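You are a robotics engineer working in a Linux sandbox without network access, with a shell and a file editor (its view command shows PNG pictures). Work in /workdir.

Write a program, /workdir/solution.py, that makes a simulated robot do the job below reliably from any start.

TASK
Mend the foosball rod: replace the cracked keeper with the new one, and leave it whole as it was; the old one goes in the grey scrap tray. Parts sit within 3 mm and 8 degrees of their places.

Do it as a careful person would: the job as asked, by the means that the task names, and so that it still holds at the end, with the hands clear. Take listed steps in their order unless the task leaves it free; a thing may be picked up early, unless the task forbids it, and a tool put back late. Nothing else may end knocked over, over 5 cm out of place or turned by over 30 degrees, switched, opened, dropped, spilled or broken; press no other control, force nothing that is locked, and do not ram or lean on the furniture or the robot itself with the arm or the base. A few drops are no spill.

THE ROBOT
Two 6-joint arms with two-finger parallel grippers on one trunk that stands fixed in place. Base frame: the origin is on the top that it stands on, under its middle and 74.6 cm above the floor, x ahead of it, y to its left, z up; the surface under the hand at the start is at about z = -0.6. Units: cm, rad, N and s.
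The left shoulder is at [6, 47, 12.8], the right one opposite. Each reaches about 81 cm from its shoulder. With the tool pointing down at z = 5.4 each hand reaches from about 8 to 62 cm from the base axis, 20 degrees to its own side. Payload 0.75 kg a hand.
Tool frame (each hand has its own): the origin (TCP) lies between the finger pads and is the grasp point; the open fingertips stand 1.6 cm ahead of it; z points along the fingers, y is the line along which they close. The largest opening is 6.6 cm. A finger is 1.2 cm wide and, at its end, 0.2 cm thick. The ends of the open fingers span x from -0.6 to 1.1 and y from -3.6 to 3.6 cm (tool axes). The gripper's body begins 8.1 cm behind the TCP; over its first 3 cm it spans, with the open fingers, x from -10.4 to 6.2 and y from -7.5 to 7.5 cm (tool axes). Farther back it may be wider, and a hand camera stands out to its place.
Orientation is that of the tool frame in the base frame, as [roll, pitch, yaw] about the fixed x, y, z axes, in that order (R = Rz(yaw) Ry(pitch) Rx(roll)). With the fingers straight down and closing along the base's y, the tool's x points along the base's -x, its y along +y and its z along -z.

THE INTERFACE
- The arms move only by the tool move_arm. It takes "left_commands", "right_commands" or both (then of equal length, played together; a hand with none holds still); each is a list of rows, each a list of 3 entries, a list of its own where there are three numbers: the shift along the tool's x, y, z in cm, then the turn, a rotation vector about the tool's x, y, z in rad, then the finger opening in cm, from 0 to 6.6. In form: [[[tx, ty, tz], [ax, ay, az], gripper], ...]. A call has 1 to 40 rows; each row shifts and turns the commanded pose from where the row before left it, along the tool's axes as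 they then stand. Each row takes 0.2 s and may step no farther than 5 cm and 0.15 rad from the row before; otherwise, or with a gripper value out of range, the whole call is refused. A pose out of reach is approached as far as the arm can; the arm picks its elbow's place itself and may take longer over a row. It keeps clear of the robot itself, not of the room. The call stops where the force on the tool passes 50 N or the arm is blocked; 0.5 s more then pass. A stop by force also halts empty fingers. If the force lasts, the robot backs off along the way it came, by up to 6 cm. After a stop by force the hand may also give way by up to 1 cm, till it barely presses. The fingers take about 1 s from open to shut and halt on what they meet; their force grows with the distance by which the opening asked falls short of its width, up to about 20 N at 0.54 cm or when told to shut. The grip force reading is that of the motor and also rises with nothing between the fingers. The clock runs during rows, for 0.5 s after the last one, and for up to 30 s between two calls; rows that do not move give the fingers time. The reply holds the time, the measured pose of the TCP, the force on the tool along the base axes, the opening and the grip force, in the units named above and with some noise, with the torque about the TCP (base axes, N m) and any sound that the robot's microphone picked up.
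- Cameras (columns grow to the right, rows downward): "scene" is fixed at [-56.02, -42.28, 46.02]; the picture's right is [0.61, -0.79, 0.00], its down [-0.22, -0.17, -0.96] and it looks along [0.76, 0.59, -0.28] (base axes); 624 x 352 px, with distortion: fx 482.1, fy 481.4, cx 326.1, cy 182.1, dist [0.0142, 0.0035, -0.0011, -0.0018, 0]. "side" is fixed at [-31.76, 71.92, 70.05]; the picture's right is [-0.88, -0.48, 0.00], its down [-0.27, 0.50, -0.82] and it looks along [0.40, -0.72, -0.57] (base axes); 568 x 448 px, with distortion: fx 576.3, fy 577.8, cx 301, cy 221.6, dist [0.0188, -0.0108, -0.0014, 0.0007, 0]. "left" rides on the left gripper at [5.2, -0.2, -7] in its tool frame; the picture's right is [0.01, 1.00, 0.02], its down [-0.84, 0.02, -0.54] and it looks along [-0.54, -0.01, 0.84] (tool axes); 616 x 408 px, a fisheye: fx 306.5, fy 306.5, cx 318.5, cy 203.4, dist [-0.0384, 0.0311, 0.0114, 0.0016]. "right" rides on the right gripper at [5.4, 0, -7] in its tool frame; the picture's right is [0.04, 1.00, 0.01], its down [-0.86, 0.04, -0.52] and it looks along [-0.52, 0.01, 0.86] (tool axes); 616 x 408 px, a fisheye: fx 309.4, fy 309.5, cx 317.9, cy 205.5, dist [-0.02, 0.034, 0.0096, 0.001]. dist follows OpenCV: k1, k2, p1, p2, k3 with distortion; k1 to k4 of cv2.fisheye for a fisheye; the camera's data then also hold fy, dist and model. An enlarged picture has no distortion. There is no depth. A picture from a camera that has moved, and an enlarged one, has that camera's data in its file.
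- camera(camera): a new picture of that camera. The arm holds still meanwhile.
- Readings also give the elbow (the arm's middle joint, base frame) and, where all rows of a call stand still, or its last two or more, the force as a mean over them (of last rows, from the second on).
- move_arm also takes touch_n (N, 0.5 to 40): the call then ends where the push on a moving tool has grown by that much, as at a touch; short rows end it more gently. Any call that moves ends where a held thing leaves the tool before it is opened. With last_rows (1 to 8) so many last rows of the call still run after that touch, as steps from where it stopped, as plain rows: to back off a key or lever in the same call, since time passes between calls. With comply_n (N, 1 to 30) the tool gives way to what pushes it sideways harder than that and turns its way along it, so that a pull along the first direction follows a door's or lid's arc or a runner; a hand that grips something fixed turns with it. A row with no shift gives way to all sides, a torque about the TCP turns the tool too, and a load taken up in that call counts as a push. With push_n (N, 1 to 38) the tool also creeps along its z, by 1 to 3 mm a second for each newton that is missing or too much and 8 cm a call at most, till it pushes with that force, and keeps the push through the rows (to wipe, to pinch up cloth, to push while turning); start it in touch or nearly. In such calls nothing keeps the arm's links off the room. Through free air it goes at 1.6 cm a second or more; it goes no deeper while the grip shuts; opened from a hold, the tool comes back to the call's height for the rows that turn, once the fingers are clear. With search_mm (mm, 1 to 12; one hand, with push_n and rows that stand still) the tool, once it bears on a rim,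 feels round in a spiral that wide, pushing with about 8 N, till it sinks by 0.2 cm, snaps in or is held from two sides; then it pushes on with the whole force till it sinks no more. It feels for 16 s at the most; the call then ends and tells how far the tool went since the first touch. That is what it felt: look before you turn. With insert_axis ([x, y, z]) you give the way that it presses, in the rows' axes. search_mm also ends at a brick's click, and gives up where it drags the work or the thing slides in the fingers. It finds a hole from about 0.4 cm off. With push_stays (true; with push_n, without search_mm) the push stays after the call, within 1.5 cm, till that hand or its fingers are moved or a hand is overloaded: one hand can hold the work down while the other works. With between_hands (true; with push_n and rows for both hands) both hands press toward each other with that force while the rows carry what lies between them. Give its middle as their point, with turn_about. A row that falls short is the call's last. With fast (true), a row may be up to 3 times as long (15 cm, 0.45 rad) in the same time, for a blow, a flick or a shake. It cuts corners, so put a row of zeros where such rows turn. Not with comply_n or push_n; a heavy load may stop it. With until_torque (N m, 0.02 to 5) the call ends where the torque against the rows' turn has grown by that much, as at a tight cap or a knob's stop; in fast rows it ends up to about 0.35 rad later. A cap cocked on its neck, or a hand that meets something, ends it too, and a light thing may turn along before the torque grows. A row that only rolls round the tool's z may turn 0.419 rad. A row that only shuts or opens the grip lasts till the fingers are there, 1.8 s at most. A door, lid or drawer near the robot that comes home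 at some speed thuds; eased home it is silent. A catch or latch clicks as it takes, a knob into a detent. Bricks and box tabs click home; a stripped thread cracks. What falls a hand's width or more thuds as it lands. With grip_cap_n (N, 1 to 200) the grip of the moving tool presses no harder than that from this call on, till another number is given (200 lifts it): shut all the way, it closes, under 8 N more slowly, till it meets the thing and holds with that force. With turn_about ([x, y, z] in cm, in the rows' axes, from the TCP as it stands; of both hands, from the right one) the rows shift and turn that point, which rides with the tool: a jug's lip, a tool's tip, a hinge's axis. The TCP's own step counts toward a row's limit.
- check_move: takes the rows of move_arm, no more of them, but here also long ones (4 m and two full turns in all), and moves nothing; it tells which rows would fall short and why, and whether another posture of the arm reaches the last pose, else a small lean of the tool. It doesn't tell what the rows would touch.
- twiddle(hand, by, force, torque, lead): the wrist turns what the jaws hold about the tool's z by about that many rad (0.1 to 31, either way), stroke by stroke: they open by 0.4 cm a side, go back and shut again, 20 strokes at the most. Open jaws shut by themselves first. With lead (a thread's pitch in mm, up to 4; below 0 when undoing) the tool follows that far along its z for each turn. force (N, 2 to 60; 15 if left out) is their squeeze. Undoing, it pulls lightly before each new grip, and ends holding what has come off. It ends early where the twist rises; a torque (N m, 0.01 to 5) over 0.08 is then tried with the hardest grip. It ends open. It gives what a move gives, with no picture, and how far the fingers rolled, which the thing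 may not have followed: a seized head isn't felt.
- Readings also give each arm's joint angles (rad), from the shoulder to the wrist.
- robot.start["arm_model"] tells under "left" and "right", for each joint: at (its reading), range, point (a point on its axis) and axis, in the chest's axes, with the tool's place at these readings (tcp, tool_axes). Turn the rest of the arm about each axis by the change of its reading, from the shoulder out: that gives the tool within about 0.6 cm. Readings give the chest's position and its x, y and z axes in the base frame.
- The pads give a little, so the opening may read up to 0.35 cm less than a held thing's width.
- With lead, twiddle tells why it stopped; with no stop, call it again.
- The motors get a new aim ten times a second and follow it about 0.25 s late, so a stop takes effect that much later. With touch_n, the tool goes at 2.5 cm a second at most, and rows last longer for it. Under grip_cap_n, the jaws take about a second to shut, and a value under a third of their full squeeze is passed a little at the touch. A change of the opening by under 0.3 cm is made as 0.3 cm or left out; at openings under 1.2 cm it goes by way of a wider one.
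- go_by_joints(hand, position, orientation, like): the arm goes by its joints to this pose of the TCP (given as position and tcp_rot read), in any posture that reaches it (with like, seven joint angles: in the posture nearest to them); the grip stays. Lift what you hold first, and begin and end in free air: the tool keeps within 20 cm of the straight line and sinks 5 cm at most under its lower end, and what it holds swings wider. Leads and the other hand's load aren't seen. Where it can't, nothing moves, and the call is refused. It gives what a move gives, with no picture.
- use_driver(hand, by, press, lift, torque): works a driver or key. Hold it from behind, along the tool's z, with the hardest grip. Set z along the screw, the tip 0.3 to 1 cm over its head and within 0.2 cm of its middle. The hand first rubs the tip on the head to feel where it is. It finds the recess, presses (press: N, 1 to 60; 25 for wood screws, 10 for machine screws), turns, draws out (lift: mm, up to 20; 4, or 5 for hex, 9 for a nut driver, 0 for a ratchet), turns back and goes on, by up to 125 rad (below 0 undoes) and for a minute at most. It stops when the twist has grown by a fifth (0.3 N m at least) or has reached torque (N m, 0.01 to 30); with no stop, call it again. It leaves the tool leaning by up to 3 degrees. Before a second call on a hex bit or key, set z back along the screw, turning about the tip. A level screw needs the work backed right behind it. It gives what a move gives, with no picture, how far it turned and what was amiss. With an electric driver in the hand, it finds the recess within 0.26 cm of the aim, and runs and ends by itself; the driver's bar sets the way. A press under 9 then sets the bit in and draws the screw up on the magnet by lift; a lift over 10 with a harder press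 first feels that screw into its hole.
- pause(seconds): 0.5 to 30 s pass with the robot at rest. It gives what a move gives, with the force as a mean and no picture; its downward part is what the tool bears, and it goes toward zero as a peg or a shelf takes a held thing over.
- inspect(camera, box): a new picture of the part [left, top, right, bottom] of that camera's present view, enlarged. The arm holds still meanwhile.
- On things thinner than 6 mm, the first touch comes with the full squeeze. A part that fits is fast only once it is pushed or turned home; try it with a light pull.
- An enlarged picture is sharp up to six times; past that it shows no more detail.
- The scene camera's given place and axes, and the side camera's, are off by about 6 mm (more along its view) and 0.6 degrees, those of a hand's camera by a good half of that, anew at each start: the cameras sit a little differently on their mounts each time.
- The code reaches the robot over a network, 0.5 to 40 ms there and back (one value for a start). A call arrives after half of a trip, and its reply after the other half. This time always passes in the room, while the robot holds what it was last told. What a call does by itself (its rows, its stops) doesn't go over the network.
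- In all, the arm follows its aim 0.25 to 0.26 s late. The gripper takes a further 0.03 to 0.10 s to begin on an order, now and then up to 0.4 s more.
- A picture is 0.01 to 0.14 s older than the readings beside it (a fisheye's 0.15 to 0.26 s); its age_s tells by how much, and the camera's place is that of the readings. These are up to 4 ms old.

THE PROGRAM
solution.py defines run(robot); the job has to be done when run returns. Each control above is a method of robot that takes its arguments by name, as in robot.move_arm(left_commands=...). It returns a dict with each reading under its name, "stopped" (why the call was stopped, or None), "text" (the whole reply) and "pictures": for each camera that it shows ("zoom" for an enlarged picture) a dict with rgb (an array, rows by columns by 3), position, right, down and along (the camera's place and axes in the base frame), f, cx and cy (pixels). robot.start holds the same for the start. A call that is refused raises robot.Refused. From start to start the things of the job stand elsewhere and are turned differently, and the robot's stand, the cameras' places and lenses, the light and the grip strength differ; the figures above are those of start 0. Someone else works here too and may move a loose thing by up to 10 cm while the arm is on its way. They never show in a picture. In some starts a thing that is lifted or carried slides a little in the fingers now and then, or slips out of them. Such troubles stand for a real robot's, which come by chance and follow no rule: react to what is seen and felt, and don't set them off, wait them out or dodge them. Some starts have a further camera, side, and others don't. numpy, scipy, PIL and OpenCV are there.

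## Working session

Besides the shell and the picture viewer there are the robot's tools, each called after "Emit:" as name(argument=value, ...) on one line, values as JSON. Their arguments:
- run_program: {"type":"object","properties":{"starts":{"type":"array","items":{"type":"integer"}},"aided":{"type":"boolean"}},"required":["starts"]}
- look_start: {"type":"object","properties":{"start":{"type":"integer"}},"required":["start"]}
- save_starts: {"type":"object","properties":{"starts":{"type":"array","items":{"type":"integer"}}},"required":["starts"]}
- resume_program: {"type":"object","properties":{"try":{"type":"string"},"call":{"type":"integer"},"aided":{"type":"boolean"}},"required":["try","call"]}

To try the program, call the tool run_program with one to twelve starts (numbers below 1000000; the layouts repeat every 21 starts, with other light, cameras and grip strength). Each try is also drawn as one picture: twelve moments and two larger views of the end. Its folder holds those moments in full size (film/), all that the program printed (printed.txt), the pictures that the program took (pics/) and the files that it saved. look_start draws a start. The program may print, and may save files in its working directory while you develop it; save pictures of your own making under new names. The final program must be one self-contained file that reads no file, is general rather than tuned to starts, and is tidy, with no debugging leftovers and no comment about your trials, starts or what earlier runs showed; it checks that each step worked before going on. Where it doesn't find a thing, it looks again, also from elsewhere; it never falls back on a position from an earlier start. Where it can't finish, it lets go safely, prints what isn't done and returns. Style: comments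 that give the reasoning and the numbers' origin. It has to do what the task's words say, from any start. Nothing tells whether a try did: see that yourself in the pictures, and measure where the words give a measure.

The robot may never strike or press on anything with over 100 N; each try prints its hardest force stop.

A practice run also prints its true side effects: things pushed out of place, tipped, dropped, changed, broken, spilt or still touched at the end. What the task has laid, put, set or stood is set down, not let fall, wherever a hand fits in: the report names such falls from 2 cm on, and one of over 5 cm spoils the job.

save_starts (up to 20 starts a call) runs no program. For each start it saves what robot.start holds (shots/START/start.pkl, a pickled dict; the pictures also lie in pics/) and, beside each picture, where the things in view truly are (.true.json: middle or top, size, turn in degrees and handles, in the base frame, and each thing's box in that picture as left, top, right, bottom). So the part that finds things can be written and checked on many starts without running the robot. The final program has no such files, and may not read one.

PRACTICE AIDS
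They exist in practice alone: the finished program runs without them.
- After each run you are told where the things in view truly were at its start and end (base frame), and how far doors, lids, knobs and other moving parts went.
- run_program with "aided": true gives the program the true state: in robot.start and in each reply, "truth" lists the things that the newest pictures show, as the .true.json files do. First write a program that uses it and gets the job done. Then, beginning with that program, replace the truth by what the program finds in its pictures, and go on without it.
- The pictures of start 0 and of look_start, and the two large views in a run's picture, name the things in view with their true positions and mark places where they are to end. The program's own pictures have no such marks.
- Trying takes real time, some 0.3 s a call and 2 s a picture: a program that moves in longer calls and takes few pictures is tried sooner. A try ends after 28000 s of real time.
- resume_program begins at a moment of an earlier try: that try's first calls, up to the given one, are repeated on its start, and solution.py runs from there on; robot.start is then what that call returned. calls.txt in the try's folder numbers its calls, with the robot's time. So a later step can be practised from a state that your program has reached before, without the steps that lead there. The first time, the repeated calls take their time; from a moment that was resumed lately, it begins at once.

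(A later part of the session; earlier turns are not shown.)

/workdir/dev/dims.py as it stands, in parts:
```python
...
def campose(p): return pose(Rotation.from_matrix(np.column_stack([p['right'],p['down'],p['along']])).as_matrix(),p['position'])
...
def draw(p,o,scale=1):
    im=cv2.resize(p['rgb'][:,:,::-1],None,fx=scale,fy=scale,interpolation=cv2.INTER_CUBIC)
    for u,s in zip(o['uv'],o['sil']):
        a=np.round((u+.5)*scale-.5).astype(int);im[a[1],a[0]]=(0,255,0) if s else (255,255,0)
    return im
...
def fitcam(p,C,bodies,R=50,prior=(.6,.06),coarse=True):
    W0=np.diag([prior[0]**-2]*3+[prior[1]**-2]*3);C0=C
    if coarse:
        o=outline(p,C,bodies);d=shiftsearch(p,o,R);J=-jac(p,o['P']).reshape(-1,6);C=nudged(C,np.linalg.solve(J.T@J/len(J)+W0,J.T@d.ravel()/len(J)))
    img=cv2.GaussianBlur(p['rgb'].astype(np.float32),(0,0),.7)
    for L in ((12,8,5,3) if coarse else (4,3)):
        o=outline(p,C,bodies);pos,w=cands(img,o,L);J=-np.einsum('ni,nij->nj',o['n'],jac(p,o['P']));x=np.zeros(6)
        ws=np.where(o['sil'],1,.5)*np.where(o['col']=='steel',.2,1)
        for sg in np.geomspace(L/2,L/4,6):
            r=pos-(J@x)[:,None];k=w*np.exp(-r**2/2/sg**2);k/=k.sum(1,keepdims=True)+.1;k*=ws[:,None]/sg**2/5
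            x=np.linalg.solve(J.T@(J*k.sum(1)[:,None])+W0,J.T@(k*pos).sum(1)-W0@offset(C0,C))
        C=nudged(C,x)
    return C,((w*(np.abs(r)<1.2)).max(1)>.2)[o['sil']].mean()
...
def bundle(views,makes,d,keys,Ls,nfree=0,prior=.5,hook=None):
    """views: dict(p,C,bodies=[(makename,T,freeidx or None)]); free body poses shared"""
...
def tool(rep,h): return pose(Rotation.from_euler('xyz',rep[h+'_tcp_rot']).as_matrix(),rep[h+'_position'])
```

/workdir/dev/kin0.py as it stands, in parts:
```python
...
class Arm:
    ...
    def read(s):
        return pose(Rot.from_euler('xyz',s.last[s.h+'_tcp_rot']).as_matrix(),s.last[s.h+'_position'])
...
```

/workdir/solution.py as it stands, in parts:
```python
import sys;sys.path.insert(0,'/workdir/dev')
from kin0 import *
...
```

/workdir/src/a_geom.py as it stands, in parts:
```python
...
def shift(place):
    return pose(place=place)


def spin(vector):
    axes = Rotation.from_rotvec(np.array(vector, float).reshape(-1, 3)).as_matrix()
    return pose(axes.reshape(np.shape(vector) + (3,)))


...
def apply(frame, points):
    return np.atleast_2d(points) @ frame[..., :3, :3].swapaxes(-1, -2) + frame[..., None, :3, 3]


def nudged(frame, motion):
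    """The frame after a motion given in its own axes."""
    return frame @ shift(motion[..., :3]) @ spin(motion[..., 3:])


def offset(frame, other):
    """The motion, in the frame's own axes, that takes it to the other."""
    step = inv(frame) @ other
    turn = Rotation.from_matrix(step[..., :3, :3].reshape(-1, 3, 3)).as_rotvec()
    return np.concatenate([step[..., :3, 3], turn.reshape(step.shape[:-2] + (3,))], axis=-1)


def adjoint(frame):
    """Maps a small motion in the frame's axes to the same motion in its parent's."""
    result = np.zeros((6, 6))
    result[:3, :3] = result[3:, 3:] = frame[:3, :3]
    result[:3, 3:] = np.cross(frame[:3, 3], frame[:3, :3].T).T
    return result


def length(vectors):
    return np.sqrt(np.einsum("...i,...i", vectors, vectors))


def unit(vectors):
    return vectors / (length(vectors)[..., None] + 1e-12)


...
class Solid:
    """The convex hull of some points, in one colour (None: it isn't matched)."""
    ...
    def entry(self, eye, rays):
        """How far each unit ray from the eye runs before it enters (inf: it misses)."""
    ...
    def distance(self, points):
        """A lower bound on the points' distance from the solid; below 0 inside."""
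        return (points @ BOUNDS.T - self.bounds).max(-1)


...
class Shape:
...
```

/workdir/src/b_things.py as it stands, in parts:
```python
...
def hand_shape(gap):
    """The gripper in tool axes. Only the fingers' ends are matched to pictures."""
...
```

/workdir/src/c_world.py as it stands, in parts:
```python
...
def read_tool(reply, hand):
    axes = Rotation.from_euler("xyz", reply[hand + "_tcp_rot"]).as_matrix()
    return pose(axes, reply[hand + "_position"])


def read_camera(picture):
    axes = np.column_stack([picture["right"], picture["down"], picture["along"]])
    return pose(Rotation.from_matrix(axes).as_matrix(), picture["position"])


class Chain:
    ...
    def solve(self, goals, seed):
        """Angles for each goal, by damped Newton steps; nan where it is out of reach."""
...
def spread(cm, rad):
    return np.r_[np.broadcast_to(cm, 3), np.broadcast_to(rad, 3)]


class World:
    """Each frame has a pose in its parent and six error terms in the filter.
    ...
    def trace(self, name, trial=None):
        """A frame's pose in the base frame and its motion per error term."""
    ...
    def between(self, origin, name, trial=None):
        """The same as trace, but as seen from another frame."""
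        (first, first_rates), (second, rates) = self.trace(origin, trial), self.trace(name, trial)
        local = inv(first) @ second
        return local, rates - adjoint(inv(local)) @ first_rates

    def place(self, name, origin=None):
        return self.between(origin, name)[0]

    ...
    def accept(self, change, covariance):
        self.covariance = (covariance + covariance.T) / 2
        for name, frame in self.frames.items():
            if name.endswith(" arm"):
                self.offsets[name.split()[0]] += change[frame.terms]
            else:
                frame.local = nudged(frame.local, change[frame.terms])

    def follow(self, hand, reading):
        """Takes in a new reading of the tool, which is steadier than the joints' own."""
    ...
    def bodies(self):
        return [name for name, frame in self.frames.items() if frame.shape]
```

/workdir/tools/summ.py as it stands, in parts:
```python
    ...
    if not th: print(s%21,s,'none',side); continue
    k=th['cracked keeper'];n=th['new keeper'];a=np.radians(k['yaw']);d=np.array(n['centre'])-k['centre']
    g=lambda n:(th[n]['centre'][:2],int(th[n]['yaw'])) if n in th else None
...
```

```bash
cd /workdir; cat > src/d_vision.py <<'E'
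# ---------------------------------------------------------------------------
# Seeing: a shape's outline is drawn where the filter expects it, and is moved
# onto the picture's edges, first by a search and then by least squares.
# ---------------------------------------------------------------------------

RANDOM = np.random.default_rng(0)


def ramp(values, zero, one):
    return np.clip((values - zero) / (one - zero), 0, 1)


class View:
    """An enlarged picture, which has no distortion, and maps made of it."""

    def __init__(self, camera, picture):
        self.eye = camera + " eye"
        self.f, self.centre = picture["f"], np.array([picture["cx"], picture["cy"]])
        self.rgb = cv2.GaussianBlur(picture["rgb"].astype(np.float32), (0, 0), 0.7)
        self.size = np.array(self.rgb.shape[1::-1])
        # Soft classes from ratios of the channels, since light and cast differ.
        red, green, blue = np.moveaxis(self.rgb + 8, 2, 0)
        top = np.maximum(np.maximum(red, green), blue)
        low = np.minimum(np.minimum(red, green), blue)
        bright = top / np.percentile(top[::8, ::8], 85)
        self.colours = np.zeros((8,) + top.shape, np.float32)
        self.colours[RED] = ramp(green / red, 0.55, 0.35)
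        self.colours[FADED] = ramp(green / red, 0.85, 0.55)
        self.colours[YELLOW] = ramp(blue / green, 0.55, 0.25) * ramp(green / red, 0.55, 0.7)
        self.colours[BLUE] = ramp(red / blue, 0.95, 0.7)
        self.colours[BLACK] = ramp(bright, 0.6, 0.3) * ramp(low / top, 0.4, 0.6)
        self.colours[PALE] = ramp(low / top, 0.55, 0.8) * ramp(bright, 0.25, 0.45)
        self.levels = {}

    def project(self, points):
        return points[..., :2] / np.maximum(points[..., 2:], 0.5) * self.f + self.centre

    def holds(self, pixels, margin=-3):
        return ((pixels >= -margin) & (pixels < self.size + margin)).all(-1)

    def flow(self, points):
        """Pixels that these points move per small motion in the camera's axes."""
        depth = points[:, 2, None, None]
        slide = (np.eye(2, 3) - points[:, :2, None] / depth * Z) * self.f / depth
        return np.concatenate([slide, np.cross(points[:, None], slide)], 2)

    def level(self, step):
        """Edge directions and colours in cells of so many pixels, with an empty border."""
        if step not in self.levels:
            def coarse(layer):
                small = cv2.resize(layer, None, fx=1 / step, fy=1 / step,
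                                   interpolation=cv2.INTER_AREA)
                return np.pad(cv2.GaussianBlur(small, (0, 0), 1.5), 1)
            dx, dy = cv2.Sobel(self.rgb, -1, 1, 0) / 8, cv2.Sobel(self.rgb, -1, 0, 1) / 8
            xx, yy, xy = (np.einsum("ijk,ijk->ij", *pair) for pair in ((dx, dx), (dy, dy), (dx, dy)))
            # Directions go by their double angle, so that clutter averages to nothing.
            norm = (xx + yy + 30) / min(step / 2 + 0.5, 3)
            self.levels[step] = (coarse((xx - yy) / norm), coarse(2 * xy / norm),
                                 np.array([coarse(layer) for layer in self.colours]))
        return self.levels[step]

    def likeness(self, line, pixels, step):
        """How well an outline fits at each of many sets of pixels: it should run
        along edges, with its colour on the inside only."""
        cosine, sine, colours = self.level(step)
        rows, columns = cosine.shape

        def cells(inward):
            at = ((pixels + 0.5) / step + (1 - inward * line.normals)).astype(np.int32)
            return at[..., 1].clip(0, rows - 1) * columns + at[..., 0].clip(0, columns - 1)
        (nx, ny), on, layers = line.normals.T, cells(0), line.colours * rows * columns
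        return (cosine.take(on) * (nx * nx - ny * ny) + sine.take(on) * 2 * nx * ny
                + colours.take(layers + cells(2)) - 0.7 * colours.take(layers + cells(-2))).mean(-1)

    def edges_near(self, line, reach):
        """Along each normal: where edges lie, in pixels, and how much each is believed."""
        steps = np.arange(-reach - 2.5, reach + 2.6, 0.5)
        rays = line.pixels[:, None] + steps[:, None] * line.normals[:, None]
        along = line.normals[:, None, ::-1] * (1, -1)
        profile = sum(cv2.remap(self.rgb, (rays + side * along).astype(np.float32), None,
                                cv2.INTER_LINEAR, borderMode=cv2.BORDER_REPLICATE)
                      for side in (-2, -1, 0, 1, 2)) / 5
        slope = length(profile[:, 6:-4] - profile[:, 4:-6])
        slope = np.pad(slope, ((0, 0), (1, 1)), constant_values=1e3)
        before, slope, after = slope[:, :-2], slope[:, 1:-1], slope[:, 2:]
        peaks = (slope > before) & (slope >= after)
        places = steps[5:-5] + peaks * (before - after) / np.minimum(before + after - 2 * slope,
                                                                    -1e-6) / 4
        at = rays.round().astype(int).clip(0, self.size - 1)
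        colour = self.colours[line.colours[:, None], at[..., 1], at[..., 0]]
        agrees = np.where(line.outer[:, None], ramp(colour[:, :-10] - 0.7 * colour[:, 10:],
                                                    -0.4, 0.5), 1)
        return places, peaks * agrees * slope ** 2 / (slope ** 2 + 8 ** 2), colour[:, len(steps) // 2 - 5]


def outline(world, view, names, trial=None, most=200, margin=-3, hiders=None):
    """Samples of the bodies' visible edges: points in the camera's frame, pixels,
    outward normals, colours, and whether they lie on a solid's silhouette."""
    camera, parts = world.trace(view.eye, trial)[0], []
    for number, name in enumerate(names):
        shape, local = world.frames[name].shape, inv(camera) @ world.trace(name, trial)[0]
        facing = np.einsum("ik,ijk->ij", inv(local)[:3, 3] - shape.edges[:, 0],
                           shape.edges[:, 2:]) > 0
        outer = facing[:, 0] != facing[:, 1]
        shown = np.nonzero(outer | facing.all(1) & shape.sharp)[0]
        first, second = apply(local, shape.edges[shown, 0]), apply(local, shape.edges[shown, 1])
        spans = np.minimum(length(view.project(first) - view.project(second)), 900) + 1e-6
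        ends = np.cumsum(spans)
        marks = np.arange(1, ends[-1], np.clip(ends[-1] / most, 2, 1600 / most))
        edge = np.searchsorted(ends, marks)
        way = (second - first)[edge]
        points = first[edge] + way * ((ends[edge] - marks) / spans[edge])[:, None]
        pixels = view.project(points)
        normals = unit(view.project(points + 0.01 * unit(way)) - pixels)[:, ::-1] * (1, -1)
        inner = view.project(points + 0.01 * unit(apply(local, shape.middles[shown[edge]]) - points))
        normals *= np.sign(((pixels - inner) * normals).sum(1, keepdims=True))
        seen = (points[:, 2] > 1) & view.holds(pixels, margin)
        parts.append([values[seen] for values in (
            np.full(len(edge), number), points, pixels, normals,
            shape.colours[shown[edge]], outer[shown[edge]])])
    fields = [np.concatenate(values) for values in zip(*parts)]
    seen, rays, ranges = np.ones(len(fields[1]), bool), unit(fields[1]), length(fields[1])
    for name in hiders or world.bodies():
        eye = inv(world.trace(name, trial)[0]) @ camera
        for solid in world.frames[name].shape.solids:
            seen &= solid.entry(eye[:3, 3], rays @ eye[:3, :3].T) > ranges - 0.02
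    labels = "bodies", "points", "pixels", "normals", "colours", "outer"
    return SimpleNamespace(**{label: values[seen] for label, values in zip(labels, fields)})


def silhouette(line, most=150):
    """At most so many of the line's outer samples."""
    chosen = np.nonzero(line.outer)[0]
    chosen = chosen[::len(chosen) // most + 1]
    return SimpleNamespace(**{label: values[chosen] for label, values in vars(line).items()})


def search(world, view, names):
    """Tries poses drawn from the filter's doubt, ever closer round the best ones,
    and returns the error terms that explain the winner."""
    line = silhouette(outline(world, view, names, margin=20))
    if len(line.points) < 15:
        return None
    local, rates = world.between(view.eye, names[0])
    doubt = rates @ world.covariance @ rates.T + 1e-10 * np.eye(6)
    flow = (view.flow(line.points) @ adjoint(local)).reshape(-1, 6)
    metric = flow.T @ flow / len(flow)
    blur = np.sqrt(np.trace(metric @ doubt))
    if blur < 3:
        return np.zeros(len(world.covariance))
    points, trust = apply(inv(local), line.points), np.linalg.inv(doubt)
    tries = 1.5 * RANDOM.normal(size=(3000, 6)) @ np.linalg.cholesky(doubt).T
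    # No cell is wider than a quarter of the doubt, nor so wide that the shape is lost.
    widest = min(blur / 4, length(line.pixels.std(0)) / 8)
    for step in [s for s in (8, 8, 4, 4, 2, 2) if s <= max(widest, 2)] + [1, 1]:
        scores = view.likeness(line, view.project(apply(nudged(local, tries), points)), step)
        best = tries[np.argsort(0.003 * ((tries @ trust) * tries).sum(1) - scores)[:40]]
        stir = np.linalg.cholesky(np.linalg.inv(trust + metric / (0.8 * step) ** 2))
        tries = np.vstack([best, np.repeat(best, 20, 0) + RANDOM.normal(size=(800, 6)) @ stir.T])
    return world.covariance @ rates.T @ trust @ best[0]


def match(world, view, names):
    """Fits a group of bodies to a picture without changing the world. Returns the
    fit, with each body's share of silhouette that lies on an edge, or None if
    too little of them would show."""
    trial = search(world, view, names)
    if trial is None:
        return None
    for reach in 9, 5, 3:
        line = outline(world, view, names, trial)
        if line.outer.sum() < 15:
            return None
        places, beliefs, inside = view.edges_near(line, reach)
        flow = np.einsum("ni,nij->nj", line.normals, view.flow(line.points))
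        rates, weights = np.zeros((len(flow), len(trial))), np.where(line.outer, 1.0, 0.5)
        for number, name in enumerate(names):
            local, motion = world.between(view.eye, name, trial)
            own = line.bodies == number
            rates[own] = flow[own] @ adjoint(local) @ motion
            # Neighbouring samples share their errors: a body counts for 20 at most.
            weights[own] *= min(0.2, 20 / max(own.sum(), 1))
        slop = np.hypot(0.7, 0.02 * view.f / line.points[:, 2:])  # the shapes are true to 0.2 mm
        targets = places + (rates @ trial)[:, None]
        for width in np.geomspace(reach / 2, reach / 5, 6):
            misses, scale = targets - (rates @ trial)[:, None], np.maximum(width, slop)
            shares = beliefs * np.exp(-0.5 * (misses / scale) ** 2)
            shares *= weights[:, None] / (shares.sum(1, keepdims=True) + 0.1) / scale ** 2
            gain = np.eye(len(trial)) + world.covariance @ (rates.T * shares.sum(1)) @ rates
            trial = np.linalg.solve(gain, world.covariance @ (rates.T @ (shares * targets).sum(1)))
    hits = ramp((beliefs * (np.abs(misses) < 1.6 * slop)).max(1), 0.05, 0.3)
    groups = [line.outer & (line.bodies == number) for number in range(len(names))]
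    return SimpleNamespace(
        change=trial, covariance=np.linalg.solve(gain, world.covariance), line=line,
        quality=hits[line.outer].mean(), colour=inside[line.outer].mean(),
        shares={name: hits[own].mean() for name, own in zip(names, groups) if own.sum() >= 15})


def guesses(world, view, names, rests, count):
    """Sweeps the first body, with what hangs on it, over the table in each of its
    ways to rest (poses in its parent), and returns the likeliest poses."""
    frame = world.frames[names[0]]
    parent, camera = world.place(frame.parent), world.place(view.eye, frame.parent)
    # Everything that either hand could reach, in steps of 0.6 cm.
    grid = np.mgrid[-14:40:0.6, -36:36:0.6, 0:1].reshape(3, -1).T
    grid = apply(inv(parent), grid) * (1, 1, 0)
    middles = apply(inv(camera), grid + rests[0][:3, 3])
    shown = (middles[:, 2] > 5) & view.holds(view.project(middles), 10)
    if not shown.any():
        return []
    step = int(np.clip(round(0.25 * view.f / np.median(middles[shown, 2])), 1, 8))
    grid, before, found = grid[shown], frame.local, []
    # An outline keeps its form over a patch that is small beside the camera's distance.
    patches = np.unique((grid - grid.min(0)) // (0.5 * np.median(middles[shown, 2])), axis=0,
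                        return_inverse=True)[1].ravel()
    for patch, rest in itertools.product(range(patches.max() + 1), rests):
        places = grid[patches == patch]
        frame.local = shift(places.mean(0)) @ rest
        line = silhouette(outline(world, view, names, None, 100, 1e4, names), 50 * len(names))
        if len(line.points) >= 10:
            moved = line.points + ((places - places.mean(0)) @ camera[:3, :3])[:, None]
            scores = view.likeness(line, view.project(moved.astype(np.float32)), step)
            found += [(scores[i], shift(places[i]) @ rest) for i in np.argsort(-scores)[:30]]
    frame.local, best = before, []
    for _, guess in sorted(found, key=lambda pair: -pair[0]):
        if len(best) < count and all(length(guess[:3, 3] - other[:3, 3]) > 3 for other in best):
            best.append(guess)
    return best
E
cat > tools/build.py <<'E'
import glob,sys
def source(): return '\n\n\n'.join(open(f).read().strip('\n') for f in sorted(glob.glob('/workdir/src/[a-z]_*.py')))+'\n'
if __name__=='__main__':
    s=source();open('/workdir/dev/sol.py','w').write(s)
    if len(sys.argv)>1:
        if sys.argv[1]!='final': s+=''.join('\n\n'+open(f'/workdir/dev/{a}.py').read() for a in sys.argv[1:])
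        open('/workdir/solution.py','w').write(s)
E
cat > dev/show.py <<'E'
import cv2,numpy as np
def overlay(view,line,text='',crop=True,size=300):
    im=view.rgb[:,:,::-1].astype(np.uint8).copy();px=line.pixels if line is not None else np.zeros((0,2))
    if crop and len(px): lo=px.min(0);hi=px.max(0);c=(lo+hi)/2;r=(hi-lo).max()*.6+10
    else: c=view.size/2;r=view.size.max()/2
    k=size/2/r;M=np.array([[k,0,size/2-k*c[0]],[0,k,size/2-k*c[1]]]);im=cv2.warpAffine(im,M,(size,size))
    for u,o in zip(px*k+M[:,2],line.outer if line is not None else []):
        a=np.round(u).astype(int)
        if (a>=0).all() and (a<size).all(): im[a[1],a[0]]=(0,255,0) if o else (255,255,0)
    cv2.putText(im,text,(2,12),0,.42,(0,0,0),3);cv2.putText(im,text,(2,12),0,.42,(0,255,255),1);return im
def sheet(t,n,path='/workdir/pics/m.png'):
    t=list(t)
    while len(t)%n: t.append(t[0]*0)
    cv2.imwrite(path,np.vstack([np.hstack(t[i:i+n]) for i in range(0,len(t),n)]))
E
cat > dev/t1.py <<'E'
import sys,pickle,time;sys.path.insert(0,'/workdir/dev')
from sol import *
from show import *
np.set_printoptions(precision=2,suppress=True,linewidth=200)
tiles=[];stats=[]
for s in [0,2,4,5,6,8,9,10,12,14,16,19]:
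    d=pickle.load(open(f'/workdir/runs/006_start{s}/log.pkl','rb'));w=World(d['start'])
    T={t['name']:t for t in d['start']['truth'] if 'centre' in t};tp=lambda t:shift(np.array(t['centre'])+[0,0,2.1])@spin(t['yaw']*DEG*Z)
    w.put('stand',None,tp(T['cracked keeper']),spread((1,1,.6),(.002,.002,.05)),STAND)
    for n in ('old','pin','bumper'): w.put(n,'stand',SEATS[n],spread(.03,.01),SHAPES[n])
    w.put('new','stand',inv(tp(T['cracked keeper']))@tp(T['new keeper']),spread((1,1,.02),(.003,.003,.2)),SHAPES['new'])
    out=[];t0=time.time()
    for l in d['log']:
        if l['kind']=='move':
            for h in HANDS: w.follow(h,read_tool(l['rep'],h))
        elif l['tag'] in('fixed','cal'):
            v=View(l['cam'],l['pic'])
            if l['cam'] in HANDS: w.follow(l['cam'],read_camera(l['pic'])@inv(w.mounts[l['cam']]))
            for g in (['stand','old','pin','bumper'],['new']):
                f=match(w,v,g)
                if f:
                    out.append(f"{l['cam'][:2]}.{g[0][0]}{f.quality*100:.0f}/{f.colour*100:.0f}")
                    if f.quality>.55:
                        w.accept(f.change,f.covariance);L=f.line
                        for c in range(2,8):
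                            m=L.outer&(L.colours==c)
                            if m.sum()>15:
                                a=(L.pixels[m]-3*L.normals[m]).round().astype(int).clip(0,v.size-1);stats.append((c,*np.median(v.rgb[a[:,1],a[:,0]]+8,0),np.percentile(v.rgb.max(2)+8,85)))
                        if l['cam'] in HANDS: stats.append((0,*np.median(v.rgb.reshape(-1,3)+8,0),np.percentile(v.rgb.max(2)+8,85)))
                    tiles.append((f.quality,overlay(v,f.line,f'{s} '+out[-1])))
    print(s,' '.join(out),f'{time.time()-t0:.1f}s')
    print('   ',*[offset(SEATS[n],w.place(n,'stand'))[:3] for n in('old','pin','bumper')],offset(inv(tp(T['cracked keeper']))@tp(T['new keeper']),w.place('new','stand'))[[0,1,5]])
tiles.sort(key=lambda t:t[0]);sheet([t[1] for t in tiles[:12]],4)
S=np.array(stats)
for c in (0,2,3,4,5,6,7):
    _,r,g,b,ref=S[S[:,0]==c].T;top=np.max([r,g,b],0);low=np.min([r,g,b],0);P=lambda x:np.percentile(x,[2,20,80,98])
    print(c,'g/r',P(g/r),'b/g',P(b/g),'r/b',P(r/b),'bright',P(top/ref),'low/top',P(low/top))
E
export OMP_NUM_THREADS=1 OPENBLAS_NUM_THREADS=1; python3 tools/build.py; python3 dev/t1.py
```

```text
0 sc.s93/88 sc.n98/77 sc.s94/88 sc.n99/76 si.s87/94 si.n100/84 si.s98/89 si.n100/83 ri.s91/87 ri.n88/64 ri.s91/86 ri.n91/69 le.s79/85 le.n84/77 1.4s
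    [ 0. -0.  0.] [0.01 0.   0.01] [0.02 0.01 0.01] [-0.06 -0.01 -0.  ]
2 sc.s87/92 sc.s99/100 sc.n91/82 si.s80/72 si.n100/90 si.s100/97 si.n94/94 ri.s89/88 ri.s91/90 le.s82/89 1.2s
    [-0. -0.  0.] [ 0.01 -0.01 -0.  ] [ 0.02  0.   -0.03] [0.   0.13 0.  ]
4 sc.s86/90 sc.n91/62 sc.s97/91 sc.n90/62 si.s85/89 si.n90/57 si.s95/88 si.n87/59 ri.s90/90 ri.n88/40 ri.s90/89 ri.n93/36 le.s76/85 le.n82/79 1.5s
    [ 0.   -0.   -0.01] [-0.   -0.   -0.01] [ 0.01  0.01 -0.02] [ 0.   -0.04 -0.01]
5 sc.s96/86 sc.n97/79 sc.s96/88 sc.n95/77 si.s94/82 si.n95/74 si.s96/95 si.n93/87 ri.s91/86 ri.n99/67 ri.s92/79 ri.n98/72 le.s81/77 le.n95/95 1.4s
    [ 0. -0. -0.] [ 0.   -0.01 -0.  ] [0.01 0.   0.01] [ 0.02  0.06 -0.01]
6 sc.s92/92 sc.n97/59 sc.s91/92 sc.n96/73 si.s87/93 si.n90/78 si.s95/91 si.n100/75 ri.s91/86 ri.n93/55 ri.s93/91 ri.n96/68 le.s76/84 le.n53/52 1.3s
    [-0.    0.   -0.01] [ 0. -0.  0.] [ 0.01  0.01 -0.01] [-0.05  0.09  0.01]
8 sc.s91/80 sc.n96/83 sc.s97/81 sc.n93/77 si.s86/87 si.s92/98 si.n97/64 ri.s89/85 ri.s92/88 le.s77/85 1.2s
    [ 0.  0. -0.] [ 0.01 -0.01 -0.  ] [ 0.02 -0.    0.03] [-0.07 -0.13  0.01]
9 sc.s89/86 sc.n95/73 sc.s92/82 sc.n96/74 si.s85/92 si.n93/86 si.s94/86 si.n93/87 ri.s90/81 ri.n87/58 ri.s94/78 ri.n90/49 le.s83/78 1.5s
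    [-0.  0. -0.] [ 0.   -0.01  0.02] [ 0.   -0.    0.01] [-0.06 -0.03 -0.01]
10 sc.s91/91 sc.n96/83 sc.s95/92 sc.n98/86 si.s93/90 si.s98/97 si.n93/80 ri.s92/92 ri.s92/91 ri.n96/76 le.s79/86 1.3s
    [ 0.    0.   -0.01] [-0.   -0.01 -0.  ] [ 0.01  0.   -0.01] [0.1  0.03 0.01]
12 sc.s94/77 sc.n97/77 sc.s97/81 sc.n97/72 si.s94/87 si.s96/95 si.n95/80 ri.s90/85 ri.s85/86 ri.n92/78 le.s78/79 1.2s
    [-0. -0. -0.] [ 0. -0.  0.] [ 0.01  0.   -0.02] [0.02 0.15 0.  ]
14 sc.s84/90 sc.n93/59 sc.s92/89 sc.n97/55 si.s85/89 si.n96/58 si.s96/82 si.n94/50 ri.s92/86 ri.n93/40 ri.s91/84 ri.n94/50 le.s83/84 le.n97/68 1.4s
    [ 0.    0.01 -0.01] [ 0. -0. -0.] [ 0.01  0.01 -0.01] [ 0.05 -0.05 -0.01]
16 sc.s91/92 sc.n98/69 sc.s98/93 sc.n98/73 si.s88/92 si.s94/97 si.n91/78 ri.s87/85 ri.s89/85 le.s81/83 1.2s
    [ 0.01 -0.    0.  ] [0.   0.   0.01] [0.01 0.   0.01] [ 0.11 -0.09  0.01]
19 sc.s88/75 sc.n100/51 sc.s96/84 sc.n97/56 si.s84/93 si.s94/97 si.n63/49 ri.s92/87 ri.n89/46 ri.s90/85 ri.n98/44 le.s78/83 1.3s
    [ 0.    0.   -0.02] [ 0.01 -0.   -0.  ] [ 0.01 -0.   -0.01] [-0.02  0.02 -0.  ]
0 g/r [0.73 0.79 0.9  0.96] b/g [0.62 0.7  0.85 0.91] r/b [1.23 1.32 1.72 1.96] bright [0.61 0.64 0.78 0.84] low/top [0.51 0.58 0.76 0.81]
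2 g/r [0.25 0.35 0.46 0.52] b/g [0.5  0.59 0.97 1.09] r/b [2.29 2.83 4.2  6.45] bright [0.48 0.57 0.81 0.96] low/top [0.16 0.24 0.35 0.42]
3 g/r [0.51 0.56 0.64 0.68] b/g [0.65 0.69 0.9  0.96] r/b [1.68 1.86 2.35 2.73] bright [0.47 0.51 0.76 0.87] low/top [0.37 0.43 0.54 0.59]
4 g/r [0.7  0.77 0.9  0.95] b/g [0.16 0.21 0.32 0.41] r/b [2.91 3.56 5.95 8.94] bright [0.7  0.88 1.1  1.26] low/top [0.11 0.17 0.28 0.34]
5 g/r [1.14 1.23 1.49 1.76] b/g [1.   1.14 1.36 1.51] r/b [0.45 0.49 0.7  0.81] bright [0.34 0.46 0.61 0.7 ] low/top [0.45 0.49 0.7  0.8 ]
6 g/r [0.82 0.89 1.   1.05] b/g [0.76 0.86 0.95 1.02] r/b [0.99 1.06 1.28 1.57] bright [0.15 0.18 0.23 0.27] low/top [0.64 0.78 0.94 0.97]
7 g/r [0.9  0.96 1.02 1.04] b/g [0.7  0.78 0.94 1.11] r/b [0.88 1.11 1.28 1.5 ] bright [0.51 0.59 1.02 1.28] low/top [0.67 0.77 0.87 0.91]
```

View /workdir/pics/m.png

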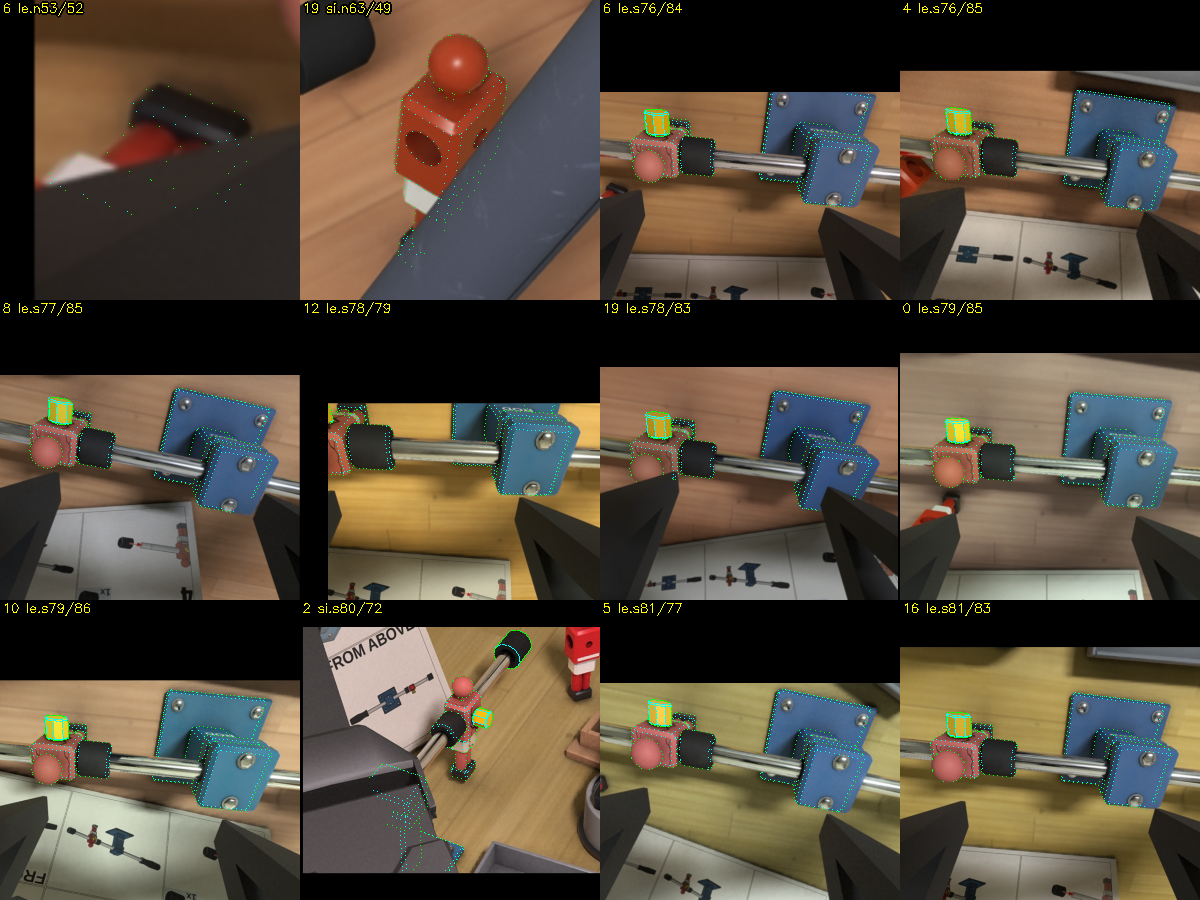

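```bash
cd /workdir; python3 - <<'E'
s=open('src/d_vision.py').read()
s=s.replace("ramp(green / red, 0.55, 0.35)","ramp(green / red, 0.6, 0.43)").replace("ramp(green / red, 0.85, 0.55)","ramp(green / red, 0.85, 0.6)").replace("ramp(red / blue, 0.95, 0.7)","ramp(red / blue, 1.0, 0.75)").replace("ramp(bright, 0.6, 0.3)","ramp(bright, 0.5, 0.27)")
open('src/d_vision.py','w').write(s)
E
cat > dev/t2.py <<'E'
import sys,pickle,time;sys.path.insert(0,'/workdir/dev')
from sol import *
from show import *
np.set_printoptions(precision=2,suppress=True,linewidth=200)
tiles=[];M=[]
for s in [0,2,4,5,6,8,9,10,12,14,16,19]:
    d=pickle.load(open(f'/workdir/runs/006_start{s}/log.pkl','rb'));w=World(d['start'])
    T={t['name']:t for t in d['start']['truth'] if 'centre' in t};tp=lambda t:shift(np.array(t['centre'])+[0,0,2.1])@spin(t['yaw']*DEG*Z)
    out=[]
    for l in d['log']:
        if l['kind']=='move':
            for h in HANDS: w.follow(h,read_tool(l['rep'],h))
        elif l['tag'] in('cal','tray'):
            v=View(l['cam'],l['pic']);f=match(w,v,[l['cam']]);out.append(round(f.quality*100));w.accept(f.change,f.covariance)
            if l['tag']=='tray': tiles.append(overlay(v,f.line,f'{s} ',False,600)[300:])
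    m=[offset(w.mounts[h],w.frames[h+' eye'].local) for h in HANDS];M+=m;print(s,out,m[0][:3],m[1][:3])
print(np.mean(M,0),np.std(M,0),w.doubt('left eye','left'));sheet(tiles[:4],2)
E
export OMP_NUM_THREADS=1 OPENBLAS_NUM_THREADS=1; python3 tools/build.py; python3 dev/t2.py
```

```text
0 [72, 81, 69, 72] [ 0.27 -0.02 -0.24] [-0.19 -0.35  0.13]
2 [78, 80, 77, 77] [-0.07 -0.    0.25] [-0.33 -0.31 -0.43]
4 [78, 88, 73, 71] [ 0.11  0.07 -0.16] [ 0.15 -0.33  0.55]
5 [78, 79, 79, 75] [ 0.04 -0.01 -0.03] [-0.13 -0.13  0.31]
6 [76, 81, 79, 78] [-0.29  0.37  0.38] [ 0.06 -0.27 -0.32]
8 [60, 64, 87, 75] [-0.41 -0.17  0.61] [ 0.02 -0.02  0.19]
9 [74, 70, 77, 82] [-0.21 -0.13  0.04] [-0.08  0.14  0.54]
10 [72, 72, 79, 82] [-0.23  0.05  0.03] [-0.05 -0.    0.39]
12 [66, 76, 75, 76] [ 0.07 -0.28  0.16] [ 0.21 -0.57  0.25]
14 [74, 75, 81, 78] [-0.27 -0.3   0.31] [0.24 0.18 0.27]
16 [61, 65, 79, 78] [-0.03 -0.41  0.51] [-0.21 -0.13  0.  ]
19 [74, 63, 75, 75] [-0.07  0.09 -0.16] [ 0.13  0.19 -0.38]
[-0.05 -0.1   0.13 -0.    0.    0.  ] [0.18 0.22 0.3  0.   0.   0.  ] [0.06 0.04 0.03 0.   0.01 0.  ]
```

View /workdir/pics/m.png

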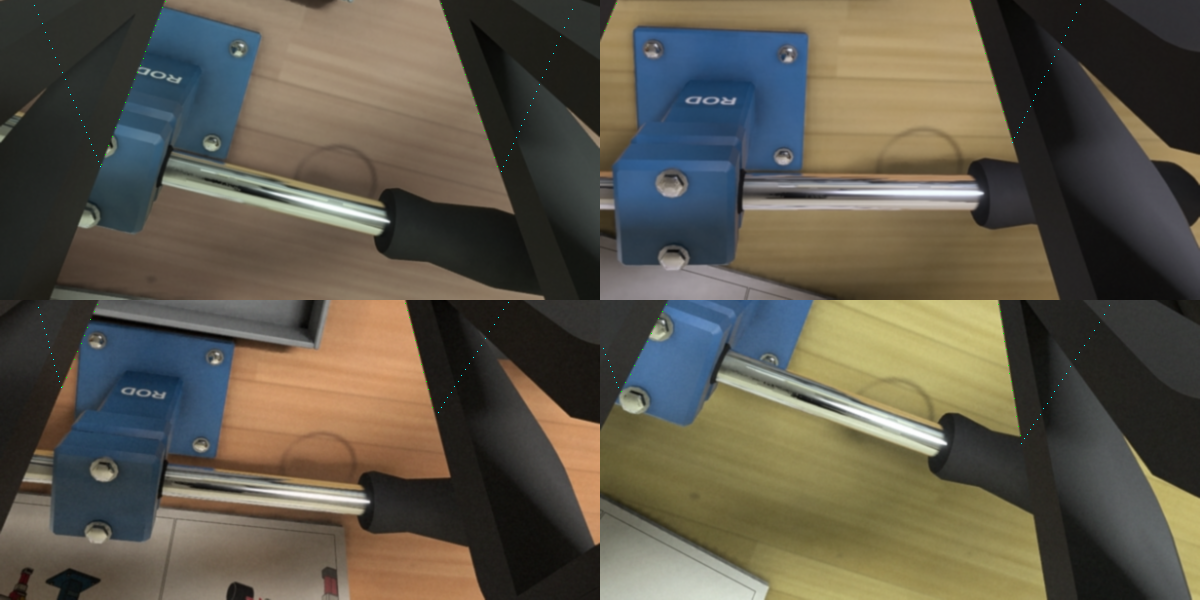

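```bash
cd /workdir; cat > dev/t3.py <<'E'
import sys,pickle,time;sys.path.insert(0,'/workdir/dev')
from sol import *
from show import *
np.set_printoptions(precision=2,suppress=True,linewidth=200)
d=pickle.load(open(f'/workdir/runs/008_start13/log.pkl','rb'));w=World(d['start']);tiles=[]
for l in d['log']:
    if l['kind']=='move':
        for h in HANDS: w.angles[h]=np.array(l['rep'][h+'_joint angles'])[JOINTS];w.follow(h,read_tool(l['rep'],h))
    elif l['kind']=='pic' and l['cam']=='left':
        v=View('left',l['pic']);f=match(w,v,['right']);print(f.quality);w.accept(f.change,f.covariance)
        im=(255*(v.rgb[:,:,::-1]/255)**.7).astype(np.uint8);T=w.place('right','left eye');u=v.project(apply(T,[0,0,-3.5]))[0];k=3.
        M=np.array([[k,0,300-k*u[0]],[0,k,250-k*u[1]]]);im=cv2.warpAffine(im,M,(600,500))
        for s in hand_shape(6.6).solids[:5]:
            for e in s.edges:
                a=(v.project(apply(T,e[:2]))*k+M[:,2]).astype(int);cv2.line(im,tuple(a[0]),tuple(a[1]),(0,255,0),1,cv2.LINE_AA)
        tiles.append(im)
sheet(tiles[:2],2)
E
python3 dev/t3.py
```

```text
0.6231549
0.46503636
0.35095716
```

View /workdir/pics/m.png

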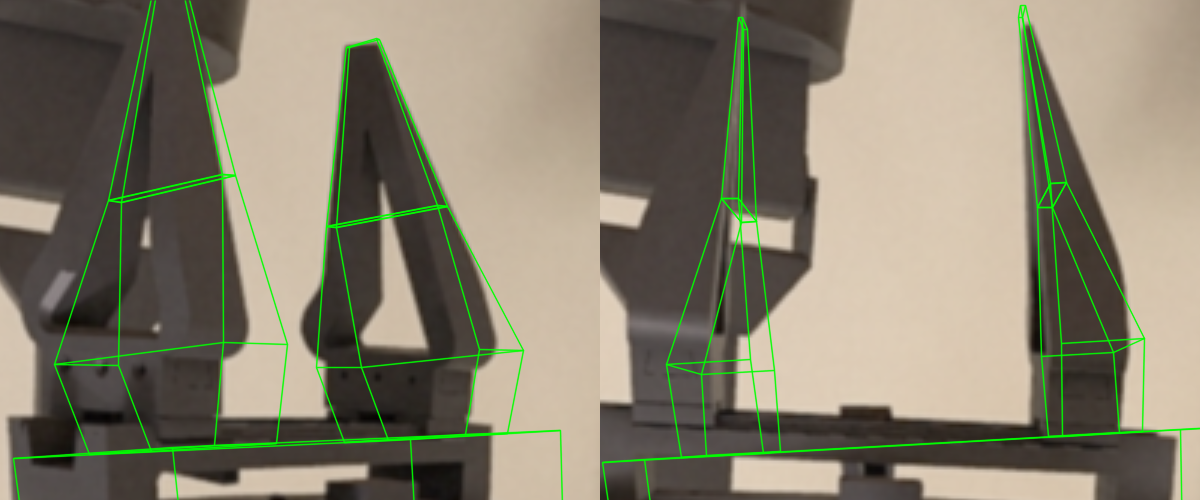

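```bash
cd /workdir; cat > dev/fitf2.py <<'E'
import sys,pickle;sys.path.insert(0,'/workdir/dev')
from dims import *
def make(d,gap=6.6):
    g=type('g',(),d)
    def fin(s,secs,c): return Solid([(x,s*(gap/2+y),z) for z,xs,ys in secs for x in xs for y in ys],c)
    sh=Shape([fin(s,[(1.6,(g.a0,g.a1),(g.b0,g.b1)),(-3.2,(g.c0,g.c1),(g.d0,g.d1))],'black') for s in(-1,1)])
    k=(sh.edges[:,:2,2].max(1)>0)&sh.sharp
    sh.edges,sh.colours,sh.middles,sh.sharp=sh.edges[k],sh.colours[k],sh.middles[k],sh.sharp[k];return sh
d=dict(a0=-.17,a1=.87,b0=0.,b1=.12,c0=-1.9,c1=1.9,d0=.45,d1=2.2)
views=[]
D8=pickle.load(open('/workdir/runs/008_start13/log.pkl','rb'))['log']+pickle.load(open('/workdir/runs/008_start18/log.pkl','rb'))['log']
for l in D8:
    if l['kind']=='pic' and l['tag']=='grip':
        T=tool(l['rep'],'right');p=l['pic']
        try: C,q=fitcam(p,campose(p),[(make(d),T)],40,(.6,.04))
        except Exception as e: continue
        print(l['cam'],round(q,2),end='; ')
        if q>.35: views.append(dict(p=p,C=C,bodies=[('f',T,None)],prior=(1,.04)))
n=len(views)
for s in [0,2,4,5,6,8,9,10,12,14,16,19]:
    L=[l for l in pickle.load(open(f'/workdir/runs/006_start{s}/log.pkl','rb'))['log'] if l['kind']=='pic' and l['tag'] in('cal','tray')]
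    for l in (L[0],L[2]):
        T=tool(l['rep'],l['cam']);p=l['pic'];C,q=fitcam(p,campose(p),[(make(d),T)],40,(.3,.003));views.append(dict(p=p,C=C,bodies=[('f',T,None)],prior=(.25,.004)))
bundle(views,{'f':make},d,list(d),[12,12,8,8,6,6,4,4,4,3,3,3],prior=.2)
print({k:round(v,3) for k,v in d.items()});M=np.array([offset(campose(v['p']),v['C']) for v in views[n:]]);print(M.mean(0).round(3),M.std(0).round(3))
t=[]
for v in views[:6]+views[n:n+2]:
    o=outline(v['p'],v['C'],[(make(d),v['bodies'][0][1])]);im=draw(v['p'],o,2);lo=(o['uv'].min(0)*2-20).clip(0).astype(int);hi=(o['uv'].max(0)*2+20).astype(int)
    t.append(cv2.resize(im[lo[1]:hi[1],lo[0]:hi[0]],(200,250) if len(t)<6 else (600,250),interpolation=cv2.INTER_AREA))
cv2.imwrite('/workdir/pics/m.png',np.vstack([np.hstack(t[:6]),np.hstack(t[6:])]))
E
python3 dev/fitf2.py | tail -5
```

```text
3 q 0.883 0.41 max step 0.005
3 q 0.887 0.443 max step 0.002
3 q 0.886 0.443 max step 0.001
{'a0': np.float64(-0.169), 'a1': np.float64(0.85), 'b0': np.float64(0.025), 'b1': np.float64(0.179), 'c0': np.float64(-1.793), 'c1': np.float64(1.798), 'd0': np.float64(0.454), 'd1': np.float64(2.309)}
[-0.039 -0.    -0.    -0.    -0.     0.001] [0.191 0.233 0.321 0.002 0.002 0.003]
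```

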